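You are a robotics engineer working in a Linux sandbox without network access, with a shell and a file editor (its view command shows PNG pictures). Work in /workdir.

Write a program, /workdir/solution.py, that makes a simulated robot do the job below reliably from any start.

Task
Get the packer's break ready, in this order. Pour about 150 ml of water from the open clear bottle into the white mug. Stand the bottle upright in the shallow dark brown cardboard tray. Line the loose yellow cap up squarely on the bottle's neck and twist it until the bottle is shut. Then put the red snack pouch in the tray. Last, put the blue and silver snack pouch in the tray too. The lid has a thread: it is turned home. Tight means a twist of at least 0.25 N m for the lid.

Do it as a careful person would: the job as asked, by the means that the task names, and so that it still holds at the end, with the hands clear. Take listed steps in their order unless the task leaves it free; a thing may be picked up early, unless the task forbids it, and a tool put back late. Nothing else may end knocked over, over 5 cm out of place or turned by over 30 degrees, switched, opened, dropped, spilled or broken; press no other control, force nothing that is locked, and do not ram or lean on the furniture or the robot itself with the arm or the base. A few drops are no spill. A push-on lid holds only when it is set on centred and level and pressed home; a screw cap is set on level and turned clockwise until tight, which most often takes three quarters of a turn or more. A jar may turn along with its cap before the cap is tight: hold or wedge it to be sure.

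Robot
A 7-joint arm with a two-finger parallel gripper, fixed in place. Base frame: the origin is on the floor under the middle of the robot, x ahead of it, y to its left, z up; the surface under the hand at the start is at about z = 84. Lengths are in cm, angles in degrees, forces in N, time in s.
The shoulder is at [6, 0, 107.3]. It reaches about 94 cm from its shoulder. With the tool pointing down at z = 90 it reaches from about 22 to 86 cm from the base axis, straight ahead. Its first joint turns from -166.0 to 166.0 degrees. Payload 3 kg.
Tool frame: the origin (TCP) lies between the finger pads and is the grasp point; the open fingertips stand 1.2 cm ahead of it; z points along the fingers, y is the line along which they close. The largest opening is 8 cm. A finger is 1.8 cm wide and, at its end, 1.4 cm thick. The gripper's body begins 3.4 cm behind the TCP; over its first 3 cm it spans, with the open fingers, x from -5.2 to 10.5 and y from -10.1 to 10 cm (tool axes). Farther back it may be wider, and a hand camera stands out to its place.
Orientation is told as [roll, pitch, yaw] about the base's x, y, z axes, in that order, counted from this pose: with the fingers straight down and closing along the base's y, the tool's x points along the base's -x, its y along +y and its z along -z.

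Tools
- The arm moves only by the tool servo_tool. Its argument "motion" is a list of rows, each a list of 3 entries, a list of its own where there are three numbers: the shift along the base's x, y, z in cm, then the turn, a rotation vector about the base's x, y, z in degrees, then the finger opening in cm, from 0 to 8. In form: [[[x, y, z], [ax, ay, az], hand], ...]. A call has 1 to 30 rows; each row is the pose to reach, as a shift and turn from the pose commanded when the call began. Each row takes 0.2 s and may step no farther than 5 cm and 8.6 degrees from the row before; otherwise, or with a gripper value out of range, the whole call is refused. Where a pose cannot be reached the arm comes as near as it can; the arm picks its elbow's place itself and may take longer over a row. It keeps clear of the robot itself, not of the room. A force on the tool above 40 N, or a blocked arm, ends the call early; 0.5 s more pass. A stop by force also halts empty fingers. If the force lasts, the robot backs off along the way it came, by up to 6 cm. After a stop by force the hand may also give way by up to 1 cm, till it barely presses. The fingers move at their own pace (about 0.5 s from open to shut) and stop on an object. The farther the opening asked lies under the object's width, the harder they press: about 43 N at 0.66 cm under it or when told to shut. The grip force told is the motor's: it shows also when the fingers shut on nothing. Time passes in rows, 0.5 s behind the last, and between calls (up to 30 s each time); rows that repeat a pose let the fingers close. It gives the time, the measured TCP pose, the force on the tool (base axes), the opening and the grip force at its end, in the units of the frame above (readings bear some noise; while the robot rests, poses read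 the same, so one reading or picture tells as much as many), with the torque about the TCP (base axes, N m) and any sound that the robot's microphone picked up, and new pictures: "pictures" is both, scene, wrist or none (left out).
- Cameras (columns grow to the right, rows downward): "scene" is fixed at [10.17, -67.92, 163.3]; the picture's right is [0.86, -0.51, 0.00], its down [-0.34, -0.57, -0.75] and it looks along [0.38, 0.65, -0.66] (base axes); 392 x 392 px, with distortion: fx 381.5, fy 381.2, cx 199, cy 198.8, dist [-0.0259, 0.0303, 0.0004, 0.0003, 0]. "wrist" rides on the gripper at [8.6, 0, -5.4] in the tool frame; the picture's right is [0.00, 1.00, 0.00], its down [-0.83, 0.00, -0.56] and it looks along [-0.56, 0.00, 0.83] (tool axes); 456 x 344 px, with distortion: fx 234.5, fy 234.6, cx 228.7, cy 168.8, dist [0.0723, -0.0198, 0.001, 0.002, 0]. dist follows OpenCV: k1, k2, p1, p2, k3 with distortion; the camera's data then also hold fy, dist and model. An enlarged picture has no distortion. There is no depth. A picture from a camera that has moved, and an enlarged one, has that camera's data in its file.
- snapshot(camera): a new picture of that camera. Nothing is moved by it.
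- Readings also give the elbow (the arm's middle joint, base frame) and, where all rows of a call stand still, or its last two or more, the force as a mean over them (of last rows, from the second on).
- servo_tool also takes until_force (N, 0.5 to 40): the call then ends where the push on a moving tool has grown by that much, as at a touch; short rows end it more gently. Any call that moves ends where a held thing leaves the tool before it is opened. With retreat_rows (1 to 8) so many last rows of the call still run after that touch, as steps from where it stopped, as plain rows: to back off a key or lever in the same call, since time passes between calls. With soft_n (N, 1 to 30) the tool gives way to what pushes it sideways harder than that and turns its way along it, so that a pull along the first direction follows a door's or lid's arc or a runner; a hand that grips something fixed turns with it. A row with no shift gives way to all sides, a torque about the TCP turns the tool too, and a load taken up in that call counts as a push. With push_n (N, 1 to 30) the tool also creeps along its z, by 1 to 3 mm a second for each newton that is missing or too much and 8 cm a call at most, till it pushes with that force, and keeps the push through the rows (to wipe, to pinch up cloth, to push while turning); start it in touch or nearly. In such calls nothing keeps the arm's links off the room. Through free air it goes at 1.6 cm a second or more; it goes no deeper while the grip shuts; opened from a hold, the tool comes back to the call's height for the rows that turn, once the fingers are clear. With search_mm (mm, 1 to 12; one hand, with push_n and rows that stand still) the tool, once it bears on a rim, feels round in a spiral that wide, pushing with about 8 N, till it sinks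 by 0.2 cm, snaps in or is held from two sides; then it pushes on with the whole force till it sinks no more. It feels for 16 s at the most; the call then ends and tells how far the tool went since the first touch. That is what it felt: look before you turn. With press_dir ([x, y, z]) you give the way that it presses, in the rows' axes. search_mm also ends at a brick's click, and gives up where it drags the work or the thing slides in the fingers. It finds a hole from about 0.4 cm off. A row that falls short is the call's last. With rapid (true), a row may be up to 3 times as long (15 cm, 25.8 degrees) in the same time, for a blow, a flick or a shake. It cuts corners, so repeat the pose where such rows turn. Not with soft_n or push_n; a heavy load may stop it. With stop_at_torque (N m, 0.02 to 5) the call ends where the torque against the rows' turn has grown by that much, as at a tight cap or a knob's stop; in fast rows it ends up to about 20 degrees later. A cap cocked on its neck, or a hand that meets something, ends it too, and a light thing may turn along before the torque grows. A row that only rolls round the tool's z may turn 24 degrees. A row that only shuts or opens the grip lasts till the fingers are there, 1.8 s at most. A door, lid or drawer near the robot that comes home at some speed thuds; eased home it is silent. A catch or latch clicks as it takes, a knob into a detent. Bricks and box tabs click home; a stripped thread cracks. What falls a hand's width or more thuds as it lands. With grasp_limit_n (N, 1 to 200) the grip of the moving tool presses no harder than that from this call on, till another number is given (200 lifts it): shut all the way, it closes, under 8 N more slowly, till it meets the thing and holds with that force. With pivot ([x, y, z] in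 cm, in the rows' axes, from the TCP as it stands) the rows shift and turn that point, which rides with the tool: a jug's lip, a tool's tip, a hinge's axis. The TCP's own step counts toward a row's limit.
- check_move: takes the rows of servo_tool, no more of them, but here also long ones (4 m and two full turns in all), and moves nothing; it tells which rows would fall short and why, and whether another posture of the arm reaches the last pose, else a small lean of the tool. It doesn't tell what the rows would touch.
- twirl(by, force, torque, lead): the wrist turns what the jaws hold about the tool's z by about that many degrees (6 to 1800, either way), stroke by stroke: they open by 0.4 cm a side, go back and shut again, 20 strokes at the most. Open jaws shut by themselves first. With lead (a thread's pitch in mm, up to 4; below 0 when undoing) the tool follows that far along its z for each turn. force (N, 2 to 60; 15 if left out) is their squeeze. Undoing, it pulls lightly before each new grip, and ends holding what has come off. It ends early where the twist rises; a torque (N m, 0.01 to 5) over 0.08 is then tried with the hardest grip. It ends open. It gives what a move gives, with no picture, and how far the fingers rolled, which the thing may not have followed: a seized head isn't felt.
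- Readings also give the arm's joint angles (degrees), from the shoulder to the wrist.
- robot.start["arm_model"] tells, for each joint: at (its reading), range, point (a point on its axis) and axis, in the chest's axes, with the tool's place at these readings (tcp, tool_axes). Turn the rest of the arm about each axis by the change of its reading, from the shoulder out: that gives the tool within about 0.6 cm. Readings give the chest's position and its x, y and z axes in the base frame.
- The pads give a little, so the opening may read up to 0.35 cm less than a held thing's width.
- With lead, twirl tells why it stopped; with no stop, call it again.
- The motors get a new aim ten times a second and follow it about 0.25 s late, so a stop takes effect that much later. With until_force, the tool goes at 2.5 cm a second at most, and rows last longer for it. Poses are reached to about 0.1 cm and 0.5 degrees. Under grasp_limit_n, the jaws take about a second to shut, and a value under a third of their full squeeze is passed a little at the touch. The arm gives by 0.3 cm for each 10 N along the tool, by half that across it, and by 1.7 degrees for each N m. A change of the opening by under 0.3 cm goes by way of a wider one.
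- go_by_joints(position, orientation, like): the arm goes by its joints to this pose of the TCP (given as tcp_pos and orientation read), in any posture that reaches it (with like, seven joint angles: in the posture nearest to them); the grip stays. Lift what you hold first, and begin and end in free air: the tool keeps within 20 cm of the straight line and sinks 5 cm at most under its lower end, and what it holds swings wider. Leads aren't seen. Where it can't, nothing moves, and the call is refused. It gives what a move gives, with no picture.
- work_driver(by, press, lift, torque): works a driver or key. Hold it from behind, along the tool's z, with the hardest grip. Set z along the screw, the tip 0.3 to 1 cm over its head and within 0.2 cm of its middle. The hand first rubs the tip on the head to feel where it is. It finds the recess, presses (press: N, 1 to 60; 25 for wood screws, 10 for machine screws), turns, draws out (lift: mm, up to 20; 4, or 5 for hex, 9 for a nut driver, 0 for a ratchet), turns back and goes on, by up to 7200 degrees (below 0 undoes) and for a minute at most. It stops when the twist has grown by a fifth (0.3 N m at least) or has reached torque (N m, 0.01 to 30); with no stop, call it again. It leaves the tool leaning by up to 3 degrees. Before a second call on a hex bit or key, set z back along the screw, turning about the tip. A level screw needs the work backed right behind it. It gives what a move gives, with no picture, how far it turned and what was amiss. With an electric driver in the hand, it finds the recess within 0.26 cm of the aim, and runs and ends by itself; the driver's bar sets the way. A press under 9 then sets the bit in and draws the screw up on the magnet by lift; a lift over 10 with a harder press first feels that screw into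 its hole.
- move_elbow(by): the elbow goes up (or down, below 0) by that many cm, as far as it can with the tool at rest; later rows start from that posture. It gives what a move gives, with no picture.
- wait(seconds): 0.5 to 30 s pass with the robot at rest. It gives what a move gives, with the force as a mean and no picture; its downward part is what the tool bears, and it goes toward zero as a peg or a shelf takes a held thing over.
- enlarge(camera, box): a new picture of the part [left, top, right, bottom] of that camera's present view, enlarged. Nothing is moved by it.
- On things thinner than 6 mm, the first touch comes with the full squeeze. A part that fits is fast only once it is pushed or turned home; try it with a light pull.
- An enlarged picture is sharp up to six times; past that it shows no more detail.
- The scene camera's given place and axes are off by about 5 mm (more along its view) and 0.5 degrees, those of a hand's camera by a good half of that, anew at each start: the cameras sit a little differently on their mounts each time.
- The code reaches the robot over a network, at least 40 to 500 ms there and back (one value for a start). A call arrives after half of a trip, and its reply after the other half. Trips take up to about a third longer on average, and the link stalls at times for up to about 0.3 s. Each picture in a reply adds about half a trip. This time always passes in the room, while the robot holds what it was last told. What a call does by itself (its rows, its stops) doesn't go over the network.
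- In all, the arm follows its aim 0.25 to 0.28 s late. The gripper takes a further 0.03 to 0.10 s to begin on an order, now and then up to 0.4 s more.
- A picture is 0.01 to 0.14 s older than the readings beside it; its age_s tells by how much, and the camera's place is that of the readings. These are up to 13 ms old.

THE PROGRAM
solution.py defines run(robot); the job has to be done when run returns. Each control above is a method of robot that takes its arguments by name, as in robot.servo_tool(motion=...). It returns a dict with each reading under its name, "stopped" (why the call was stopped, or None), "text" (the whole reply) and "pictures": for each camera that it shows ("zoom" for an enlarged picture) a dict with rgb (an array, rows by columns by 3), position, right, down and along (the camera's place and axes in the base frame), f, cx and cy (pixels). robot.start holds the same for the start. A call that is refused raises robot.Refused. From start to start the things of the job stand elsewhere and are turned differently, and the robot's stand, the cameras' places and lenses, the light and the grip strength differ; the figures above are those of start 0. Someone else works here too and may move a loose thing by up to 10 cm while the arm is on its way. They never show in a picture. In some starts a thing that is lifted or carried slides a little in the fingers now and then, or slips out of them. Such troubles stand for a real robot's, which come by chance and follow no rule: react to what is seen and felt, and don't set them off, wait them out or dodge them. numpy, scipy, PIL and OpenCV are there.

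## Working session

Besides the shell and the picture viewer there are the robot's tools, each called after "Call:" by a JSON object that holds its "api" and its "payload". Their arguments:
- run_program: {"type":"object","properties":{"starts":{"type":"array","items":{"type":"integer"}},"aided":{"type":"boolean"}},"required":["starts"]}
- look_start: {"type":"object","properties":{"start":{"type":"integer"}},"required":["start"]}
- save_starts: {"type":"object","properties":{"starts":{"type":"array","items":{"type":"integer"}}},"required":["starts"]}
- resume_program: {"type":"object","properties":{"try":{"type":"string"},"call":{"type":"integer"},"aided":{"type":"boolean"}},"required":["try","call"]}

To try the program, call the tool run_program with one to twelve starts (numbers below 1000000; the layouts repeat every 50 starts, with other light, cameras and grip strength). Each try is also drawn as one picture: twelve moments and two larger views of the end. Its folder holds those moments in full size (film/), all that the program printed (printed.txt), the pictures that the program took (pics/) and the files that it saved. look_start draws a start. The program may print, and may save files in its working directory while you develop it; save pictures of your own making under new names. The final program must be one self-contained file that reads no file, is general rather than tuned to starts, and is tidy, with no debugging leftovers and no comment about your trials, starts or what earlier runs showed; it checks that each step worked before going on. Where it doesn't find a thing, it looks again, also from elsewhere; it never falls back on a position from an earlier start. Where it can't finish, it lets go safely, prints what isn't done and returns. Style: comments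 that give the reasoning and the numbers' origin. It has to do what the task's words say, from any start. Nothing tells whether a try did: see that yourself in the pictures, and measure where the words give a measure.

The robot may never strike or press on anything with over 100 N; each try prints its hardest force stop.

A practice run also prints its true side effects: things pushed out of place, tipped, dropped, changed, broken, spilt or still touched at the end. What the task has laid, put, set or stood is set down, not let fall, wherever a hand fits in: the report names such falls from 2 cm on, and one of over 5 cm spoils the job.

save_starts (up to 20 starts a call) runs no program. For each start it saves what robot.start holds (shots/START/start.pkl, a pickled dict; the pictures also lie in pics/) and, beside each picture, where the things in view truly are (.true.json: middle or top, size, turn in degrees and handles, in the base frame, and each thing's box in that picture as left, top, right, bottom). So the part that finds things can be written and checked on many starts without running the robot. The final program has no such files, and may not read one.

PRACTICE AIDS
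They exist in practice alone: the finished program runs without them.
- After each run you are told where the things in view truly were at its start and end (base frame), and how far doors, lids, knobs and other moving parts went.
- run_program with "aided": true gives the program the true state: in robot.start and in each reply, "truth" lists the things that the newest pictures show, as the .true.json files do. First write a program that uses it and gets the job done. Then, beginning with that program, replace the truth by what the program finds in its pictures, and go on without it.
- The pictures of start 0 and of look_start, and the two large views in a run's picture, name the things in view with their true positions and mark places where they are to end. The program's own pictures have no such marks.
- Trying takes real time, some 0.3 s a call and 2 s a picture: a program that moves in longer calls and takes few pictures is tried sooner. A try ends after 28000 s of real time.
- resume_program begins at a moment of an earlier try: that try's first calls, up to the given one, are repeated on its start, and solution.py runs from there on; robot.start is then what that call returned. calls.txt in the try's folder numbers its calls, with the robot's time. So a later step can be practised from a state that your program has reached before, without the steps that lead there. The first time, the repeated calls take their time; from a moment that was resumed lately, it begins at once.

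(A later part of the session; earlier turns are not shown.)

```bash
cd /workdir; cat src/p3_ways.py src/p4_arm.py
```

```text
# ------------------------------------------------------------------ holds and ways
# A way is a list of hand poses (tcp, axes). Each *_options function lists the ways in which
# a step can be done, as (dislike, way, details); the room picks among them.

AZIMUTHS = np.arange(-180, 180, 15)
CORNERS = list(product((1, -1), repeat=2))      # of the tray, as the signs of its own x and y
NO_WAY = 100.0          # the cost of a later step for which no way is known yet
RESTANDING = 12.0       # and that of standing a pouch elsewhere first, to get another hold on it
GRIP_HEIGHT = 12.0      # on the bottle: under its shoulder, yet the level hand clears the tray's wall
CAP_LEAN = 34           # the camera then looks straight down, and the arm reaches a far tray
# Ways in to a grip, as steps (ahead, up) from it, along which the thing stays in the camera's view.
BOTTLE_WAY_IN = [(-7, 17), (-7, 11), (-5.5, 6), (-2, 1.5), (0, 0)]
CAP_WAY_IN = [(0, 18), (0, 12), (0, 7), (0, 2), (0, 0)]
POUCH_WAY_IN = [(-8, 18), (-6, 12), (-2.5, 7), (-0.5, 3), (0, 0)]


def hold(name, point, azimuth, lean, roll=180, width=0.0):
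    """The load that results from gripping a thing at this point and from this side of it."""
    axes = tool_axes(azimuth, lean, roll)
    return Load(name, -np.asarray(point, float) @ axes, axes.T, width)


# The TCP stops just short of the bottle's axis, which keeps the palm off it. Over the cap it
# is as high as lets the leaning fingertips clear the bench.
BOTTLE_HOLDS = [(dislike, hold('bottle', [-short, 0, GRIP_HEIGHT], 0, lean, width=2 * BOTTLE_RADIUS))
                for dislike, short, lean in ((0, 0.5, 90), (2, 0.7, 75))]
CAP_HOLD = hold('cap', [-0.2, 0, 1.67], 0, CAP_LEAN, width=2 * CAP_RADIUS)


def hand_at(load, place):
    """The hand's pose at which its load has this place, or each of many places."""
    axes = axes_of(place) @ load.axes.T
    return place[..., :3] - axes @ load.foot, axes


def way_to(load, place, steps):
    tcp, axes = hand_at(load, place)
    ahead = axes[:, 2] * [1, 1, 0]          # shrinks to nothing as the fingers point down
    return [(tcp + forward * ahead + up * UP, axes) for forward, up in steps]


def way_down(load, place, slant=0):
    """Straight down from over the tray's wall. Higher up a slant spares the reach of the arm."""
    return way_to(load, place, [(-8 * slant, 17.5), (-3 * slant, 12), (0, 7.2), (0, 3.5), (0, 0)])


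def way_in(load, place, yaw):
    """The way to a grip. A round thing may be taken from any side, which `yaw` picks."""
    if load.name in POUCH_SLICES:
        return way_to(load, place, POUCH_WAY_IN)
    return way_to(load, place_at(place, yaw), BOTTLE_WAY_IN if load.name == 'bottle' else CAP_WAY_IN)


def grip_options(holds, place):
    return [(dislike, way_in(load, place, yaw), (load, yaw))
            for dislike, load in holds for yaw in ([0] if load.name in POUCH_SLICES else AZIMUTHS)]


def view_options(room, name, distance, load):
    """Pairs of poses from which the wrist camera sees a thing, past the bottle if that is in the hand."""
    point = placed(LOOKS[name].height * UP[None], room.places[name])[0]
    if load:
        turned = [(0, hand_at(load, place_at(point, yaw))[1]) for yaw in AZIMUTHS]
        # The bottle fills the middle of the picture, out to a slope of 0.4 of 0.92.
        sights = [([0.58 * side, down, 1], [0.72 * side, down, 1]) for side in (1, -1) for down in (0.05, 0.15)]
    else:                                   # a slanting view shows the sides of things too
        turned = [(abs(lean - 50) / 12, tool_axes(yaw, lean)) for yaw in AZIMUTHS for lean in (22, 36, 50, 64)]
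        sights = [([0, 0.15, 1], [0.2, -0.2, 1])]
    options = []
    for (dislike, axes), pair in product(turned, sights):
        cameras = point - distance * np.array(pair) @ CAMERA_AXES @ axes.T
        in_the_way = room.gaps(np.linspace(point, cameras, 14)[2:], 3.0, [name], off_bench=slice(0)) < 0
        options.append((dislike + 12 * in_the_way.mean(), [(at - axes @ CAMERA_AT, axes) for at in cameras], None))
    return options


def pouring_pose(load, mug, yaw, tip):
    """The hand's pose with the bottle tipped sideways and its lip over the mug.

    The lip stays 1.5 cm short of the middle, as the stream drifts onward a little. It comes
    down only as the hand, which swings down beside the mug, leaves room: to 4 cm over the rim.
    """
    side = 1 if tip > 0 else -1
    height = np.interp(abs(tip), (0, 20, 40, 60, 72, 80, 92), (37, 36, 31, 23, 16, 14, 13.3))
    lip = mug[:3] + 1.5 * side * heading(yaw + 90) + height * UP
    foot = lip - turn(2, yaw) @ turn(0, tip) @ [0, -1.1 * side, BOTTLE_HEIGHT]
    return hand_at(load, place_at(foot, yaw, tip))


def pour_options(load, mug):
    tips = np.array([0.1, 20, 40, 50, 60, 66, 72, 80, 92])
    return [(0, [pouring_pose(load, mug, yaw, tip) for tip in side * tips], (yaw, side))
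            for yaw in AZIMUTHS for side in (1, -1)]


def floor_place(tray, x, y, yaw=0.0):
    """The place on the tray's floor at [x, y] of its own axes."""
    return place_at(placed(np.array([[x, y, TRAY_CARD]]), tray)[0], yaw)


def corner_place(tray, corner, gap, yaw=0.0):
    """The bottle's place in a corner, this far from both walls."""
    return floor_place(tray, *(np.array(corner) * (TRAY_HALF - TRAY_CARD - BOTTLE_RADIUS - gap)), yaw)


def stand_options(load, tray, dislikes):
    """Down to the floor well clear of the walls, and then across into a corner."""
    return [(dislike, way_down(load, corner_place(tray, corner, 1.5, yaw))
             + [hand_at(load, corner_place(tray, corner, 0.4, yaw))], (corner, yaw))
            for corner, dislike in dislikes.items() for yaw in AZIMUTHS]


def on_neck(bottle, yaw):
    """The cap's place when its rim is level with the bottle's mouth."""
    return place_at(bottle[:3] + BOTTLE_HEIGHT * UP, yaw)


def screw_options(load, bottle):
    """To beside the neck, where the camera sees both cap and ring, onto it, and one stroke round."""
    return [((100 - stroke) / 20,
             way_to(load, on_neck(bottle, yaw), [(-10, 7), (-10, 1.5), (0, 1.5)])
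             + [hand_at(load, on_neck(bottle, yaw - part)) for part in np.linspace(0, stroke, 6)], (yaw, stroke))
            for yaw in AZIMUTHS for stroke in (100, 70, 45)]


def carry_options(cap, shifts):
    """To the cap of the shut bottle, on by one of these (dislike, shift), and away."""
    ways = [way_to(hold('cap', [-0.2, 0, 1.1], 0, lean), place_at(cap, yaw), [(-8, 8), (-4, 3), (0, 0)])
            for yaw in AZIMUTHS for lean in (CAP_LEAN, 50, 66)]
    return [(dislike, way + [(tcp + shift, axes) for tcp, axes in way[::-1]], shift)
            for dislike, shift in shifts for way in ways]


@lru_cache
def pouch_holds(name):
    """(dislike, load) for the ways of holding a pouch.

    Toward its top a pouch is a wedge that would squirt out of the fingers. They find parallel
    faces on its two side seams, at any height, and on its front and back at the waist.
    """
    slices = POUCH_SLICES[name]
    top = slices[-1, 0]
    skin = pouch_skin(name, np.linspace(0, top, 15))
    sweep = np.concatenate([skin - drop * UP for drop in np.arange(0, 8, 0.5)])

    def first_that_fits(grips, *side):
        """The palm, 3.4 cm behind the TCP, must pass the pouch by 4.5 mm as the hand comes down."""
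        for height, short in grips:
            x, y, wide, thick = (np.interp(height, slices[:, 0], column) for column in slices.T[1:])
            width = 2 * length(heading(side[0] + 90) * [wide, thick, 0])
            load = hold(name, [x, y, height] - short * heading(side[0]), *side, width=width)
            across, _, along = (load.foot + sweep @ load.axes.T).T
            hand = np.where(abs(across) < 2.5, -2.95, -3.6 - 0.5 * across.clip(0, 2.5))
            if (along > hand)[(across > -6) & (across < 12)].all():
                return load
        return None

    by_seams = [(top - depth, short) for depth in (2.9, 2.6, 2.3) for short in (0, 0.3)]
    by_waist = [(POUCH_WAIST[name], short) for short in (0.3, 0.5, 0.7)]
    holds = [(lean / 100 + (roll == 0) + (skew / 10) ** 2, first_that_fits(by_seams, side + skew, lean, roll))
             for side in (90, -90) for skew in (0, 10, -10, 20, -20)
             for lean, roll in ((0, 180), (20, 180), (38, 180), (55, 180), (72, 180), (20, 0), (40, 0))]
    holds += [(2 + abs(skew) / 15, first_that_fits(by_waist, side + skew, lean))
              for side in (0, 180) for skew in (0, 15, -15, 30, -30) for lean in (76, 88)]
    return [(dislike, load) for dislike, load in holds if load]


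class Stowage:
    """Which hold and which spot in the tray suit the pouches that are still to go in."""

    # A pouch's middle keeps 3.4 cm from the walls, or 3 with its flat side to an end wall.
    SPOTS = [(x, y) for x in (-6, -4, -2, 0, 2, 4, 6) for y in (-2.9, 2.9)] + [(-6.6, 0), (-1, 0), (1, 0), (6.6, 0)]

    def __init__(self, room, names, held=None):
        tray = room.places['tray']
        self.slots = np.array([[floor_place(tray, *spot, tray[3] + yaw) for yaw in AZIMUTHS] for spot in self.SPOTS])
        self.tables = []                    # for each pouch its holds, with the arm's cost at each slot
        for name in names:
            grips = self.handiest_grips(room, name) if name in room.places else [(0, held)]
            room = room.supposing(**{name: None})
            self.tables.append([(load, cost + self.arm_costs(room, load)) for cost, load in grips])

    @staticmethod
    def handiest_grips(room, name):
        grips = {}
        for plan in room.plans(grip_options(pouch_holds(name), room.places[name]), ignore=[name]):
            if len(grips) < 16:
                grips.setdefault(id(plan.details[0]), (plan.cost, plan.details[0]))
        return [*grips.values(), *((RESTANDING + dislike, load) for dislike, load in pouch_holds(name) if dislike < 1)]

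    def arm_costs(self, room, load):
        """Over the tray's wall the arm must stretch the most, and at its floor it is nearest to things."""
        places = np.array([self.slots + place_at(7.2 * UP), self.slots])
        joints, choice = postures(*hand_at(load, places.reshape(-1, 5)))
        costs = np.full(places.shape[:3], np.inf)
        np.minimum.at(costs.ravel(), choice, room.arm_strain(joints))
        return costs.max(0)

    def choices(self, room, number=0):
        """(cost, load, slot) for a pouch, the best first, counting in the pouch that follows it."""
        table = self.tables[number]
        costs = np.array([cost for _, cost in table])
        for (load, _), cost in zip(table, costs):
            within = np.isfinite(cost)
            cost[within] += room.hand_strain(*hand_at(load, self.slots[within]), load)
        found = [(costs[:, spot, yaw].min(), table[costs[:, spot, yaw].argmin()][0], slots[yaw])
                 for spot, slots in enumerate(self.slots) for yaw in np.argsort(costs[:, spot].min(0))[:3]]
        found = sorted((choice for choice in found if np.isfinite(choice[0])), key=itemgetter(0))
        if number + 1 == len(self.tables):
            return found
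        both, unhindered = [], self.least_cost(room, number + 1)
        for cost, load, slot in found:
            if len(both) > 3 and cost + unhindered + 3 > both[0][0]:    # the rest can gain but little
                break
            both.append((cost + self.least_cost(room.supposing(**{load.name: slot}), number + 1), load, slot))
            both.sort(key=itemgetter(0))
        return both

    def plans(self, room, count):
        """Plans for setting the first pouch down, from its best few choices."""
        return sorted((plan for cost, load, slot in self.choices(room)[:count] for plan in room.plans(
            [(cost + slant, way_down(load, slot, slant), (load, slot, slant)) for slant in (0, 1)], load=load)),
            key=itemgetter(0))

    def least_cost(self, room, number=0):
        return min([NO_WAY * (len(self.tables) - number)] + [cost for cost, _, _ in self.choices(room, number)])
# ------------------------------------------------------------------ the controls

class Arm:
    """The robot's controls in terms of poses.

    Rows are counted from the measured pose while the robot adds them to the commanded one.
    So each move takes up the error of the last, and a press lasts until it is taken back.
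    """

    def __init__(self, robot):
        self.robot = robot
        self.opening = 8.0
        self.note(robot.start)

    def note(self, reply):
        """Keep a reply's readings. True unless the call was stopped."""
        self.tcp, self.joints = np.array(reply['tcp_pos']), np.array(reply['joint angles'])
        self.axes = Rotation.from_euler('xyz', reply['orientation'], degrees=True).as_matrix() @ FINGERS_DOWN
        self.force = np.array(reply.get('mean force', reply['contact_force']))
        self.twist = reply['torque'][2]
        self.width, self.squeeze, self.stopped = reply['gripper_width'], reply['grasp_force'], reply['stopped']
        return not self.stopped

    def move(self, way, step=4.0, swing=7.0, rest=0, **options):
        """Go through a way by at most `step` cm and `swing` degrees a row. False if stopped."""
        poses, tcp, axes = [], self.tcp, self.axes
        for next_tcp, next_axes in way:
            shift, turning = next_tcp - tcp, turn_between(axes, next_axes)
            count = int(max(length(shift) / step, length(turning) / swing)) + 1
            poses += [(tcp + share * shift, turn_by(share * turning) @ axes)
                      for share in np.arange(1, count + 1) / count]
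            tcp, axes = next_tcp, next_axes
        poses += poses[-1:] * rest
        for first in range(0, len(poses), 30):
            rows = [[(tcp - self.tcp).tolist(), turn_between(self.axes, axes).tolist(), self.opening]
                    for tcp, axes in poses[first:first + 30]]
            if not self.note(self.robot.servo_tool(motion=rows, **options)):
                return False
        return True

    def shift(self, by, **options):
        return self.move([(self.tcp + by, self.axes)], **options)

    def grip(self, opening, **options):
        self.opening = float(np.clip(opening, 0, 8))
        return self.shift(0, **options)

    def take_posture(self, joints):
        _, _, tcp, frames = arm_frames(joints)
        with warnings.catch_warnings():     # a level hand has many equal sets of angles; any will do
            warnings.simplefilter('ignore')
            angles = Rotation.from_matrix(frames[6] @ FINGERS_DOWN).as_euler('xyz', degrees=True)
        return self.note(self.robot.go_by_joints(position=tcp.tolist(), orientation=angles.tolist(),
                                                 like=joints.tolist()))

    def weigh(self, seconds):
        self.note(self.robot.wait(seconds=seconds))
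        return -self.force[2]

    def mean_twist(self):
        return np.mean([self.robot.wait(seconds=0.5)['torque'][2] for _ in range(4)])
```

```bash
cd /workdir; cat src/p5_skills.py
```

```text
# ------------------------------------------------------------------ looking, going, taking

TOUCH = 3.0             # a push that stands well clear of the force sensor's noise of 0.5 N
# Bottle and cap get the full squeeze. A pouch weighs 0.6 N and is crushed or shot out by much more.
SQUEEZE = {'bottle': 200, 'cap': 200, 'red': 12, 'blue': 12}


class Worker:
    """What all steps of the job have in common."""

    def __init__(self, robot):
        self.robot, self.arm, self.room = robot, Arm(robot), Room()
        self.load = None
        self.free_spots = []                # where things stood, the bench is known to be bare
        self.grey = self.seat = None        # the wrist camera's colour cast and its place on the hand
        self.sightings = {}                 # for each thing the last views that agree on its place

    def as_view(self, picture, load=None):
        """A wrist picture, without the parts that the fingers and a load take up."""
        view = View(picture, self.grey, self.seat)
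        axes = np.array([picture['right'], picture['down'], picture['along']]).T @ CAMERA_AXES
        bodies = finger_corners(self.arm.width)
        if load:
            bodies += [load.foot + outline_of(load.name) @ load.axes.T]
        for body in bodies:
            view.hide(picture['position'] + (body - CAMERA_AT) @ axes.T)
        return view

    def snapshot(self):
        return self.robot.snapshot(camera='wrist')['pictures']['wrist']

    def look(self):
        return self.as_view(self.snapshot(), self.load)

    def sweep(self, radius, lean):
        """Views from along an arc high over the bench.

        The scene camera points into the midst of the work. The arc zigzags so that edges of
        any direction cross some baseline, and it ends short of the mast beside the robot.
        """
        scene = self.robot.start['pictures']['scene']
        aim = scene['position'] + scene['along'] * (BENCH - scene['position'][2]) / scene['along'][2] - SHOULDER
        middle = np.clip(np.degrees(np.arctan2(aim[1], aim[0])), -18, 18)
        self.travel([(np.maximum(self.arm.tcp, [-np.inf, -np.inf, 135]), self.arm.axes)])
        pictures = []
        for k, aside in enumerate(range(-70, 71, 10)):
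            tcp = SHOULDER + (radius + 6 * (k % 2)) * heading(middle + aside) + 33 * UP
            axes = turn_by(0.3 * aside * heading(middle + aside)) @ tool_axes(middle + aside, lean)
            joints, _ = postures(tcp[None], axes[None])
            # Left to itself the arm would wind joint 7 up to its end.
            with suppress(self.robot.Refused):
                self.check(self.arm.take_posture(min(joints, key=lambda q: abs(q[2]) + abs(q[4]) - q[6])))
            self.travel([(tcp, axes)])
            pictures.append(self.snapshot())
        if self.seat is None:
            self.grey, self.seat = grey_of(pictures), camera_seat(pictures)
        return [self.as_view(picture) for picture in pictures]

    def survey(self, names):
        """Find these things anywhere on the bench, and map what else stands there."""
        missing = list(names)
        for radius, lean in ((47, 40), (57, 52), (40, 25)):
            views = self.sweep(radius, lean)
            for name in list(missing):
                place = locate(views, name, place_at([SHOULDER[0] + 25, 0, BENCH]), 100)
                if place is not None:
                    self.note_place(name, place, sorted(views, key=lambda view: view.pixel_size(place[:3]))[1:3])
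                    missing.remove(name)
            if not self.room.mapped:
                self.room.map_clutter(views)
            if not missing:
                return
        raise Trouble('nowhere to be seen: ' + ', '.join(missing))

    def capped(self):
        return 'cap' in self.room.places and self.room.places['cap'][2] > BENCH + RING_HEIGHT

    def note_place(self, name, place, views):
        self.room.places[name], self.sightings[name] = place, views
        if name == 'cap' and self.capped():     # the cap hides the ring, and stands in for it
            self.room.places['bottle'][:2] = place[:2]

    def inspect(self, name):
        """Go and look at a thing from two sides, and from farther off if it has gone. True if it has moved."""
        name = 'cap' if name == 'bottle' and self.capped() else name
        old = self.room.places[name]
        # The tray needs more distance to fit the picture, and a carried bottle to clear the bench.
        nearest = 24 + 6 * (name == 'tray') + 9 * bool(self.load)
        for distance, reach in ((nearest, 13), (nearest + 10, 20), (nearest + 20, 35)):
            plan = self.go(self.room.plans(view_options(self.room, name, distance, self.load), load=self.load))
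            if plan:
                views = [self.look()]
                self.travel(plan.way[1:], rest=2)
                views.append(self.look())
                place = locate(views, name, old, reach)
                if place is not None:
                    moved = distance_between(name, place, old) > 1
                    if moved or not self.load:      # a glance past the bottle is only good to 6 mm
                        self.note_place(name, place, views)
                    return moved
        if self.load:
            raise Trouble(f'the {name} is no longer to be seen')
        self.survey([name])
        return True

    def still_there(self, name):
        """Sharpen a thing's place by a picture from where the hand is. False if it is missing there."""
        view, looks, old = self.look(), LOOKS[name], self.room.places[name]
        if np.isfinite(looks.match(view, old[None], looks.gap)).mean() < 0.55:
            return True
        place, score = fit([view], looks, old)
        # One view tells nothing along its own line of sight, and little of a pouch's yaw.
        sight = old[:3] + looks.height * axes_of(old)[:, 2] - view.position
        place[:2] -= sight[:2] * ((place - old)[:3] @ sight) / (sight @ sight)
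        shifted = distance_between(name, place, old) > 1.5 and agreement([view], looks, old[None])[0] < 0.85 * score
        if shifted or score < 0.75 * looks.enough:
            return False
        views = self.sightings[name][-3:] + [view]
        self.note_place(name, fit(views, looks, old)[0] if name in POUCH_SLICES else place, views)
        return True

    def scene_place(self, name):
        """Where the scene camera shows a thing, or None. It is off by cm, but always by the same."""
        scene, old = self.robot.start['pictures']['scene'], self.room.places[name]
        grey, size = grey_of([scene]), scene['rgb'].shape[0]
        left, top = np.clip(View(scene, grey).pixels(old[:3] + 5 * UP) - 70, 0, size - 140).astype(int).tolist()
        zoom = self.robot.enlarge(camera='scene', box=[left, top, left + 140, top + 140])['pictures']['zoom']
        return locate([View(zoom, grey)], name, old, 15)

    def load_foot(self):
        return self.arm.tcp + self.arm.axes @ self.load.foot

    def check_hold(self, slide):
        """See how far the bottle or cap has slid in the fingers, by up to `slide` either way."""
        places = np.array([place_at(self.load_foot() + share * slide) for share in np.linspace(-1, 1, 121)])
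        scores = agreement([self.as_view(self.snapshot())], LOOKS[self.load.name], places)
        if scores.max() > 0.3:
            self.load = self.load._replace(foot=(places[scores.argmax(), :3] - self.arm.tcp) @ self.arm.axes)

    def check(self, arrived):
        """Raise Trouble if the last move was stopped or has lost the load."""
        reason, load = self.arm.stopped, self.load
        if load and not arrived:
            self.arm.grip(0)
        if load and self.arm.width < 0.6 * load.width:
            self.load = None
            self.room.places[load.name] = place_at([*self.arm.tcp[:2], BENCH])
            raise Trouble(f'the {load.name} is not in the fingers')
        if not arrived:
            raise Trouble(reason)

    def travel(self, way, **options):
        self.check(self.arm.move(way, **options))

    def go(self, plans):
        """Go to the start of the best plan that there is a clear route to. Returns it, or None."""
        def effort(plan):
            """A start should also be near, in the open, and without a twisted upper arm, which servo_tool winds up."""
            return (plan.cost + abs(plan.joints - self.arm.joints).max() / 100 + (plan.joints[2] / 90) ** 2
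                    + 3 * ramp(self.room.leeway(plan.joints[None], self.load).min(), 4, 0))

        for plan in sorted(plans, key=effort)[:25]:
            route = self.room.route(self.arm.joints, plan.joints, self.load)
            if route is not None:
                with suppress(self.robot.Refused):
                    for joints in route:
                        self.check(self.arm.take_posture(joints))
                    self.travel(plan.way[:1], rest=1)
                    return plan
        return None

    def go_over(self, name, options_at):
        """Bring the bottle to the start of a way that ends at a thing which someone may shift meanwhile.

        From there only the scene camera sees the thing, and the arm may be in its way. So what
        it tells is checked by the wrist camera.
        """
        for doubts in range(4):
            moved = self.inspect(name)
            before = self.scene_place(name)
            plan = self.go(self.room.plans(options_at(self.room.places[name]), load=self.load))
            if not plan:
                raise Trouble(f'no clear way to the {name}')
            after = self.scene_place(name)
            if before is None or (doubts and not moved):
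                return plan
            if after is not None and distance_between(name, before, after) < 1:
                return plan
        raise Trouble(f'the {name} keeps moving')

    def close_in(self, load, yaw):
        """Follow the way in to a grip, looking on the way. Backs out if the thing is not there."""
        name = load.name
        for stop in range(4):
            way = way_in(load, self.room.places[name], yaw)
            self.travel([way[stop]], step=2.5, rest=2)
            if stop != 1 and not self.still_there(name):
                self.travel(way[stop::-1])
                return False
        return True

    def grips(self, name, holds):
        return self.room.plans(grip_options(holds, self.room.places[name]), ignore=[name])

    def take(self, name, holds):
        """Pick a thing up by the handiest of some holds."""
        self.arm.grip(8)
        for _ in range(5):
            plan = self.go(self.grips(name, holds))
            if plan and self.close_in(*plan.details):
                break
            if not self.inspect(name) and not plan:
                raise Trouble(f'no clear way to the {name}')
        else:
            raise Trouble(f'the {name} is never where it was seen')
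        load, yaw = plan.details
        tcp, axes = way_in(load, self.room.places[name], yaw)[-1]
        if name == 'cap':                   # it is so low that the fingers must feel for the bench
            self.arm.move([(tcp - 0.9 * UP, axes)], step=0.15, until_force=TOUCH)
            if abs(self.arm.tcp[2] + 0.15 - tcp[2]) > 0.6:
                raise Trouble('the fingers did not meet the bench beside the cap')
            tcp[2] = self.arm.tcp[2] + 0.15
        self.arm.move([(tcp, axes)], until_force=TOUCH)
        if length(self.arm.tcp - tcp) > 0.6:
            raise Trouble(f'the hand met something short of the {name}')
        place = self.room.places.pop(name)
        self.free_spots.append([*place[:2], BENCH])
        foot = (place[:3] - self.arm.tcp) @ self.arm.axes
        self.load = load._replace(foot=np.array([foot[0], load.foot[1], foot[2]]))     # the fingers centre it
        self.check(self.arm.grip(0, grasp_limit_n=SQUEEZE[name]))
        # Straight up, unless things or the arm's reach call for a slant.
        ends = tcp + 12 * UP - np.outer([0, 6, 12], axes[:, 2] * [1, 1, 0])
        strains, _ = self.room.follow(np.tile(self.arm.joints, (3, 1)), np.linspace(tcp, ends, 7, axis=1)[:, 1:],
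                                      np.tile(axes, (3, 6, 1, 1)), load=self.load)
        self.travel([(ends[np.argmin(strains + [0, 1, 2])], axes)], step=2, rest=2)

    def set_down(self, depth, step):
        """Lower the load until it bears on something, or by `depth`. Returns its foot's height."""
        self.arm.shift(-depth * UP, step=step, until_force=TOUCH)
        self.check(True)
        return self.load_foot()[2]

    def release(self, place, slant=0):
        """Open and leave by the way that the load came down."""
        way = way_down(self.load, place, slant)[::-1]
        self.room.places[self.load.name], self.load = place, None
        self.arm.grip(8)
        self.travel([(self.arm.tcp + tcp - way[0][0], self.arm.axes) for tcp, _ in way[1:]], step=2)

    def put_aside(self, dislike=lambda place: 0):
        """Stand the load on a free spot of the bench, or, if none can be reached, on what is under it."""
        load = self.load
        places = [place_at(spot, yaw) for spot in self.free_spots for yaw in AZIMUTHS[::2]]
        plan = self.go(self.room.plans([(dislike(place), way_down(load, place), place[3]) for place in places],
                                       load=load))
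        self.set_down(self.load_foot()[2] - BENCH + 2, step=0.5)
        self.release(place_at([*self.load_foot()[:2], BENCH], plan.details if plan else 0))

    def let_go(self):
        """Come up and away from whatever went on, and end with an empty hand."""
        arm, load = self.arm, self.load
        if not load:
            arm.grip(8)
        axes = turn_by(righting(arm.axes @ load.axes[:, 2])) @ arm.axes if load else arm.axes
        self.travel([(arm.tcp + np.clip(BENCH + 30 - arm.tcp[2], 2, 18) * UP, axes)], step=2)
        if load:
            self.put_aside(lambda place: length(place[:3] - self.free_spots[-1]) / 10)
```

```bash
cd /workdir; cat src/p6_job.py; cat dev/hook.py dev/aid.py dev/build.py
```

```text
# ------------------------------------------------------------------ the job

WATER = 150.0           # ml, from the task
ML_PER_NEWTON = 1000 / 9.81
# Tipped by 78.5 degrees, the bottle keeps 4.1 N of itself and water; each further degree lets 21 ml go.
BRIM_TIP, BRIM_WEIGHT, ML_PER_DEGREE = 78.5, 4.1, 21.0
THREAD = 250            # degrees that the cap runs freely
PITCH = 0.45            # and the cm by which it sinks in a full turn
# A stroke stops exactly at the twist that it is given. The first tries for plenty; if the bottle
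# slips before that, the others settle for the task's 0.25 N m and a margin for the twist at rest.
TWISTS = (0.33, 0.3, 0.28, 0.28)
CRAMPED = 20            # a cost of stowing the pouches at which the bottle had better make room
STIFFNESS = 25.0        # N per cm by which the arm gives, pressing down


class Job(Worker):
    """The steps of the task. Each may be run again after a Trouble, and then goes on from where things are."""

    def __init__(self, robot):
        super().__init__(robot)
        self.full_weight = None
        self.turned = 0

    def find_things(self):
        self.survey([name for name in LOOKS if name not in self.room.places])

    def pour_water(self):
        """Pour by weight, in shrinking helpings, since what is too much cannot be taken back."""
        self.take('bottle', BOTTLE_HOLDS)
        yaw, side = self.go_over('mug', lambda mug: pour_options(self.load, mug)).details
        self.check_hold(3 * UP)
        tip = 0.1

        def tip_to(goal, swing):
            nonlocal tip
            angles, tip = np.linspace(tip, goal, int(abs(goal - tip) / swing) + 2), goal
            self.travel([pouring_pose(self.load, self.room.places['mug'], yaw, side * angle) for angle in angles])

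        tip_to(55, 4)
        weight = self.arm.weigh(25)
        self.full_weight = self.full_weight or weight
        brim = BRIM_TIP + (BRIM_WEIGHT - weight) * ML_PER_NEWTON / ML_PER_DEGREE
        tip_to(np.clip(brim, 58, 90), 2)
        for share in (0.6, 0.8, 0.9, 1, 1, 1, 1, 1):
            missing = WATER - (self.full_weight - weight) * ML_PER_NEWTON
            if missing < 7:                 # as fine as the weighing
                break
            tip_to(min(tip + share * missing / ML_PER_DEGREE, 100), 0.3)
            self.arm.weigh(6)               # the stream dies down
            weight = self.arm.weigh(20)
        tip_to(0.1, 4)
        if missing >= 7:
            raise Trouble(f'{missing:.0f} ml of the water are still missing')

    def corner_costs(self):
        """For each corner of the tray, how hard a bottle in it makes the rest of the job."""
        room = self.room.supposing(cap=None)
        stowage, costs = Stowage(room, ['red', 'blue']), {}
        for corner in CORNERS:
            then = room.supposing(bottle=corner_place(room.places['tray'], corner, 0))
            screwing = then.plans(screw_options(CAP_HOLD, then.places['bottle']), ignore=['bottle'])
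            costs[corner] = screwing[0].cost + min(stowage.least_cost(then), CRAMPED) / 3 if screwing else NO_WAY
        return costs

    def spot_in_tray(self, name):
        """[x, y] of a thing in the tray's own axes."""
        tray = self.room.places['tray']
        return ((placed(np.array([[0, 0, 5]]), self.room.places[name])[0] - tray[:3]) @ axes_of(tray))[:2]

    def in_tray(self, name):
        return (abs(self.spot_in_tray(name)) < TRAY_HALF).all()

    def confirm_in_tray(self, name):
        self.inspect(name)
        self.inspect('tray')
        if not self.in_tray(name):
            raise Trouble(f'the {name} is beside the tray')

    def stand_bottle(self):
        """Stand the bottle in a corner of the tray, whose walls will keep it from turning with the cap."""
        if not self.load:
            self.take('bottle', BOTTLE_HOLDS)
        plan = self.go_over('tray', lambda tray: stand_options(self.load, tray, self.corner_costs()))
        (corner, yaw), tray = plan.details, self.room.places['tray']
        self.travel(plan.way[1:2], rest=2)
        self.check_hold(3 * UP)
        self.travel(way_down(self.load, corner_place(tray, corner, 1.5, yaw))[2:3], step=2)
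        if abs(self.set_down(10, step=0.5) - BENCH - TRAY_CARD) > 2.2:
            raise Trouble('the bottle did not come down on the floor of the tray')
        place = corner_place(tray, corner, 0.1)
        self.check(self.arm.shift(0.4 * UP))
        self.check(self.arm.shift((place[:3] - self.load_foot()) * [1, 1, 0], step=0.3))
        self.set_down(1.2, step=0.1)
        self.release(place)
        self.confirm_in_tray('bottle')

    def look_at_neck(self, pose):
        self.travel([pose], step=1.5, rest=2)
        if not self.still_there('cap' if self.capped() else 'bottle'):
            raise Trouble("the bottle's top is not where it was")

    def touch_neck(self, yaw, offset, heights):
        """Set the cap down this far [ahead, aside] of the neck's middle. Returns how deep it gets."""
        neck = on_neck(self.room.places['bottle'][:3] + turn(2, yaw) @ [*offset, 0], yaw)
        for height in heights:              # each move takes up what the last has missed
            self.travel(way_to(self.load, neck, [(0, height)]), step=1.5)
        return neck[2] - 0.05 - self.set_down(heights[-1] + 1.5, step=0.1)

    def seat_cap(self, yaw, beside):
        """Centred, the cap sinks by 6.5 mm before it meets the thread. 1.5 mm off, it stays on the rim.

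        So it is tried at one spot after another: rubbing it about would drag the bottle along.
        """
        # The camera errs more ahead than aside.
        spots = sorted(0.13 * np.array(list(product(range(-3, 4), (0, 1, -1)))), key=lambda s: length(s * [1, 1.6]))
        for _ in range(4):
            # The cap may have slid in the fingers. A touch well off the middle tells its height,
            # and only with that known can one picture tell the rest.
            risen = self.touch_neck(yaw, (0, 0.7), [2])
            self.load = self.load._replace(foot=self.load.foot + risen * UP @ self.arm.axes)
            self.check(self.arm.shift(1.5 * UP))
            self.look_at_neck(beside)
            self.check_hold(heading(yaw))
            for number, spot in enumerate(spots):
                depth = self.touch_neck(yaw, spot, [0.8, 0.35] if number else [1.5, 0.8, 0.35])
                if 0.28 < depth < 1:
                    self.turned = 0
                    return
                if abs(depth) > 0.15:       # neither rim nor thread: it has slid again
                    break
        raise Trouble('the cap does not go over the neck')

    def grip_cap(self, pose):
        self.travel([pose], step=1.5)
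        self.check(self.arm.grip(0, grasp_limit_n=SQUEEZE['cap']))
        if self.arm.width < 1.8 * CAP_RADIUS:
            raise Trouble('the fingers have missed the cap')

    def regrip_cap(self, yaw):
        self.look_at_neck(hand_at(CAP_HOLD, place_at(self.room.places['cap'], yaw)))
        self.grip_cap(hand_at(CAP_HOLD, place_at(self.room.places['cap'], yaw)))

    def press(self, force):
        for _ in range(4):
            if abs(self.arm.force[2] - force) > 1.5:
                self.check(self.arm.shift((self.arm.force[2] - force) / STIFFNESS * UP, step=0.2, rest=2))

    def turn_cap(self, pivot, axis, degrees, twist, **options):
        """Turn clockwise about the bottle's axis and sink with the thread. True if the twist is reached."""
        arm = self.arm
        turns = [(turn_by(-angle * axis), PITCH * angle / 360) for angle in np.linspace(0, degrees, 8)[1:]]
        way = [(pivot + matrix @ (arm.tcp - pivot) - sink * axis, matrix @ arm.axes) for matrix, sink in turns]
        if arm.move(way, stop_at_torque=twist, **options):
            return False
        self.check('torque' in arm.stopped)
        return True

    def tighten(self, stroke, twist):
        """A stroke with the bottle wedged. True if the twist is reached.

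        Flat on the card, the bottle slips at 0.0075 N m for each N of press. Leant by 2.5 degrees
        it stands on its edge and tries to roll, at right angles to the lean. That is aimed
        into the corner, where it jams and bears twice as much.
        """
        arm, tray, cap = self.arm, self.room.places['tray'], self.room.places['cap'][:3]
        corner = np.sign(self.spot_in_tray('bottle'))
        foot = corner_place(tray, corner, 0)[:3]
        lean = turn(2, tray[3] - 65) @ [*corner, 0] / np.sqrt(2)
        tilt = turn_by(2.5 * np.cross(UP, lean))
        upright, leant = (foot + (cap[2] - foot[2]) * axis for axis in (UP, tilt @ UP))
        self.travel([(leant + tilt @ (arm.tcp - cap), tilt @ arm.axes)], step=0.25)
        self.press(min(1.1 * arm.squeeze, 29))      # more would slide the pads down, or stop the arm
        tight = self.turn_cap(leant, tilt @ UP, min(stroke, 70), twist - min(arm.mean_twist(), 0.1), swing=2.6)
        arm.move([(upright + tilt.T @ (arm.tcp - leant) + arm.force / STIFFNESS, tilt.T @ arm.axes)], step=0.4)
        cap[:2] = upright[:2]
        return tight

    def screw_cap(self):
        """Put the cap on and turn it home, stroke by stroke."""
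        if not self.capped():
            self.take('cap', [(0, CAP_HOLD)])
        options = screw_options(self.load or CAP_HOLD, self.room.places['bottle'])
        plan = self.go(self.room.plans(options, ignore=['bottle', 'cap']))
        if not plan:
            raise Trouble("no clear way to the bottle's neck")
        yaw, stroke = plan.details
        self.look_at_neck(plan.way[0])
        if self.load:
            self.seat_cap(yaw, plan.way[1])
            self.room.places['cap'], self.load = place_at(self.load_foot()), None
        else:
            self.travel(way_in(CAP_HOLD, self.room.places['cap'], yaw)[3:4], step=2)
            self.regrip_cap(yaw)
        while self.turned < THREAD:
            degrees, cap = min(stroke, THREAD - self.turned), self.room.places['cap']
            self.press(8)
            if self.turn_cap(cap[:3], UP, degrees, TWISTS[0]):
                raise Trouble('the cap jams on the neck')
            self.turned += degrees
            cap[2] -= PITCH * degrees / 360
            self.arm.shift(self.arm.force / STIFFNESS)
            self.arm.grip(5)
            self.regrip_cap(yaw)
        for twist in TWISTS:
            self.press(5)
            tight = self.tighten(stroke, twist)
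            self.arm.grip(5)
            if tight:
                break
            self.regrip_cap(yaw)
        else:
            raise Trouble('the cap does not get tight')
        self.travel(plan.way[2::-2], step=2)
        self.arm.grip(8)
        self.confirm_in_tray('cap')
        if not self.capped():
            raise Trouble('the cap is not on the bottle')

    def make_room(self, stowage):
        """Where the shut bottle bars the pouches' way in, carry it by its cap to another spot in the tray."""
        room, tray, cap = self.room, self.room.places['tray'], self.room.places['cap']
        cost = stowage.least_cost(room)
        if cost < CRAMPED:
            return
        places = [corner_place(tray, spot, 0.4) for spot in product((-1, -0.5, 0, 0.5, 1), (-1, 1))]
        shifts = [(stowage.least_cost(room.supposing(bottle=place, cap=None)), (place - cap)[:3] * [1, 1, 0])
                  for place in places
                  if room.thing_distance(np.linspace(place[:3], room.places['bottle'][:3]) + UP,
                                         ignore=['bottle', 'tray']).min() > BOTTLE_RADIUS]
        plans = room.plans(carry_options(cap, shifts), ignore=['bottle', 'cap'])
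        plan = self.go([plan for plan in plans if plan.cost < cost - 3])
        if plan:
            self.look_at_neck(plan.way[1])
            self.grip_cap(plan.way[2])
            self.check(self.arm.shift(0.4 * UP))
            self.check(self.arm.shift(plan.details, step=0.5, rest=3))
            self.arm.shift(-UP, step=0.1, until_force=TOUCH)
            self.arm.grip(8)
            for name in ('cap', 'bottle'):
                room.places[name][:3] += plan.details
            self.travel(plan.way[4:], step=2)
            self.confirm_in_tray('bottle')

    def stow(self, *names):
        """Stand the first of these pouches in the tray, leaving room for the other."""
        name = names[0]
        self.inspect(name)
        if self.in_tray(name):
            return
        stowage = Stowage(self.room, names)
        self.make_room(stowage)
        plans = stowage.plans(self.room, 8)
        holds = [(plan.cost, plan.details[0]) for plan in plans if plan.cost < plans[0].cost + 3]
        if not holds:
            raise Trouble('no spot in the tray can be reached')
        if not self.grips(name, holds):
            self.take(name, pouch_holds(name))
            self.put_aside(lambda place: min([NO_WAY] + [plan.cost for plan in
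                                                         self.room.plans(grip_options(holds[:1], place))]))
            self.inspect(name)
        self.take(name, holds)
        plan = self.go(Stowage(self.room, names, self.load).plans(self.room, 20))
        if not plan:
            raise Trouble('no clear way to a free spot in the tray')
        if not self.still_there('cap'):     # the pouch hides most of the tray
            raise Trouble('the tray or the bottle has been moved')
        self.travel(plan.way[1:3], step=2.5)
        if self.set_down(10, step=0.4) > BENCH + 3.5:
            raise Trouble('the pouch did not come down on the floor of the tray')
        self.release(*plan.details[1:])
        self.confirm_in_tray(name)

    def attempt(self, step, things):
        """Run a step. After a Trouble, empty the hand, look at its things anew and try again."""
        for tries_left in range(4, -1, -1):
            try:
                step()
                return True
            except (Trouble, self.robot.Refused) as trouble:
                print('Trouble:', trouble)
            with suppress(Trouble, self.robot.Refused):
                self.let_go()
            try:
                for name in things if tries_left else ():
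                    self.inspect(name)
            except (Trouble, self.robot.Refused) as trouble:
                print('Trouble:', trouble)
                break
        return False


def run(robot):
    job = Job(robot)
    steps = [('finding the things', job.find_things, []),
             ('pouring the water', job.pour_water, ['mug', 'bottle']),
             ('standing the bottle in the tray', job.stand_bottle, ['tray', 'bottle']),
             ('shutting the bottle', job.screw_cap, ['tray', 'cap', 'bottle']),
             ('putting the red pouch in the tray', lambda: job.stow('red', 'blue'), ['tray', 'bottle']),
             ('putting the blue pouch in the tray', lambda: job.stow('blue'), ['tray', 'bottle', 'red'])]
    for number, (_, step, things) in enumerate(steps):
        if not job.attempt(step, things):
            print('Not done:', ', '.join(label for label, _, _ in steps[number:]))
            return
    print('The break is ready.')
import traceback,sys
_print=print
def print(*a): log('PRINT',*a); _print(*a)
SHOTS=[]; JOB=[]; DEPTH=[0]
def _fmt(x):
    if isinstance(x,Plan): return 'Plan(%.1f %s q%s)'%(x.cost,_fmt(x.details),x.joints.round().astype(int))
    if isinstance(x,Load): return '%s:%d/%d'%(x.name,round(np.degrees(np.arctan2(-x.axes[1,0],x.axes[1,1]))),round(np.degrees(np.arccos(np.clip(-x.axes[2,2],-1,1)))))
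    if isinstance(x,tuple): return '('+','.join(map(_fmt,x))+')'
    if isinstance(x,dict): return '{'+','.join('%s:%s'%(k,_fmt(v)) for k,v in x.items())+'}'
    if isinstance(x,list): return '[%d]'%len(x)
    if isinstance(x,float): return '%.2f'%x
    if callable(x): return 'f'
    return str(x)
def terr(n,p):
    if p is None or n not in TR: return ''
    e=p-tplace(n); m=180 if n=='tray' else 360
    return 'ERR %.2f %.2f %d'%(e[0],e[1],0 if n in('cap','bottle') else (e[3]+m/2)%m-m/2)+(' tilt%d'%TR[n]['tilt'] if TR[n]['tilt'] else '')
def tstr(n): return '%s%s y%d t%d'%(n,TR[n]['centre'],TR[n]['yaw'],TR[n]['tilt']) if n in TR else ''
def wrap(cls,name):
    f=getattr(cls,name)
    def g(s,*a,**k):
        t=time.process_time(); DEPTH[0]+=1
        if isinstance(s,Worker) and not JOB: JOB.append(s)
        try: r=f(s,*a,**k)
        finally: DEPTH[0]-=1
        j=JOB[0]; x=''
        if name in('inspect','still_there'): x=str(j.room.places[a[0]])+' '+terr(a[0],j.room.places[a[0]])
        if name=='survey': x='seat %s\n'%j.seat+'\n'.join('     %s %s %s'%(n,p,terr(n,p)) for n,p in j.room.places.items())
        if name in('take','check_hold','set_down') and j.load: x='w%.2f sq%.0f foot%s %s'%(j.arm.width,j.arm.squeeze,j.load_foot(),tstr(j.load.name))
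        log('%5.0f%s%s%s -> %s %s'%(j.arm.reply['clock'],' '*(1+DEPTH[0]),name,_fmt(a),_fmt(r),x),'cpu%.0f'%(time.process_time()-t) if time.process_time()-t>3 else '')
        return r
    setattr(cls,name,g)
for n in 'survey inspect still_there scene_place go let_go put_aside check_hold take set_down'.split(): wrap(Worker,n)
for n in 'corner_costs pour_water stand_bottle seat_cap tighten screw_cap stow make_room'.split(): wrap(Job,n)
wrap(Arm,'weigh'); wrap(Arm,'mean_twist')
_fit=fit; BEST=[0]
def fit(*a,**k):
    r=_fit(*a,**k); BEST[0]=max(BEST[0],r[1])
    if sys._getframe(1).f_code.co_name=='still_there': _log.write('<%.2f #%d>'%(r[1],len(SHOTS)-1))
    return r
_locate=locate
def locate(views,name,*a,**k):
    BEST[0]=0; r=_locate(views,name,*a,**k); _log.write('<%s %.2f #%d>'%(name[:3],BEST[0],len(SHOTS)-1)); return r
_asv=Worker.as_view
def as_view(s,p,*a,**k):
    SHOTS.append(dict(pic=p,width=s.arm.width,load=s.load and tuple(s.load),T={n:dict(v) for n,v in TR.items()},places={n:p.copy() for n,p in s.room.places.items()})); return _asv(s,p,*a,**k)
Worker.as_view=as_view
def snapshot(s): r=s.robot.snapshot(camera='wrist'); truth(r); return r['pictures']['wrist']
Worker.snapshot=snapshot
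_move=Arm.move
def move(s,way,*a,**k):
    f0=s.force; r=_move(s,way,*a,**k)
    if 'stop_at_torque' in k: log('   TURN','F',f0.round(),s.force.round(),'T',s.reply['torque'],'w',s.width,tstr('bottle'),tstr('cap'),'rel %d'%((TR['bottle']['yaw']-TR['cap']['yaw'])%360) if 'cap' in TR else '',(s.stopped or '')[:34])
    elif not r and 'as much as was asked' not in s.stopped: log('   STOP',s.reply['clock'],s.tcp,s.stopped)
    elif r and length(s.tcp-way[-1][0])>1.5: log('   SHORT',s.reply['clock'],s.tcp,way[-1][0],s.joints)
    return r
Arm.move=move
_tp=Arm.take_posture
def take_posture(s,q):
    try: r=_tp(s,q)
    except Exception as e: log('   REFUSED',s.joints,q,str(e)[:80]); raise
    _log.write('~')
    if not r or abs(s.joints-q).max()>6: log('   POSTURE',s.reply['clock'],q.round(),s.joints.round(),s.stopped)
    return r
Arm.take_posture=take_posture
_note2=Arm.note
def note2(s,r):
    for k in r:
        if 'sound' in k or 'heard' in k: log('   SOUND',r['clock'],k,r[k])
    return _note2(s,r)
Arm.note=note2
_run=run
def run(robot):
    try: _run(robot)
    except Exception: log(traceback.format_exc()); _print("CRASH")
    finally:
        j=JOB[0]; pickle.dump(dict(shots=SHOTS,grey=j.grey,seat=j.seat,H=(j.room.clutter<0.3).sum(2),places=j.room.places),open('shots.pkl','wb'))
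import pickle,time
np.set_printoptions(precision=2,suppress=True,linewidth=200)
_log=open('log.txt','w')
def log(*a): _log.write(' '.join('%.2f'%x if isinstance(x,float) else str(x) for x in a)+'\n'); _log.flush()
NM={'water bottle':'bottle','mug':'mug','card tray':'tray','lid':'cap'}
TR={}; OTHER={}
def truth(rep):
    for x in rep.get('truth') or []:
        n=('red' if max(x['size'])>13 else 'blue') if x['name']=='snack pouch' else NM.get(x['name'])
        if n: TR[n]=x
        elif 'now' in x:
            if abs(OTHER.setdefault(x['name'],x['now'])-x['now'])>.15: log('   NUDGED',rep['clock'],x['name'],x['now']); OTHER[x['name']]=x['now']
def tplace(n):
    v=TR[n]; p=np.array([*v['centre'][:2],84,v['yaw'],0])
    if n=='mug': p[:3]-=1.9*heading(p[3])
    return p
_note=Arm.note
def note(s,r): truth(r); s.reply=r; return _note(s,r)
Arm.note=note
import sys,glob
parts=sorted(glob.glob('/workdir/src/p*.py'))
src='\n\n'.join(open(f).read().rstrip('\n')+'\n' for f in parts)
for f in sys.argv[1:]: src+='\n\n'+open('/workdir/dev/'+f).read()
open('/workdir/solution.py','w').write(src)
compile(src,'solution.py','exec'); print(len(src.splitlines()),'lines')
```

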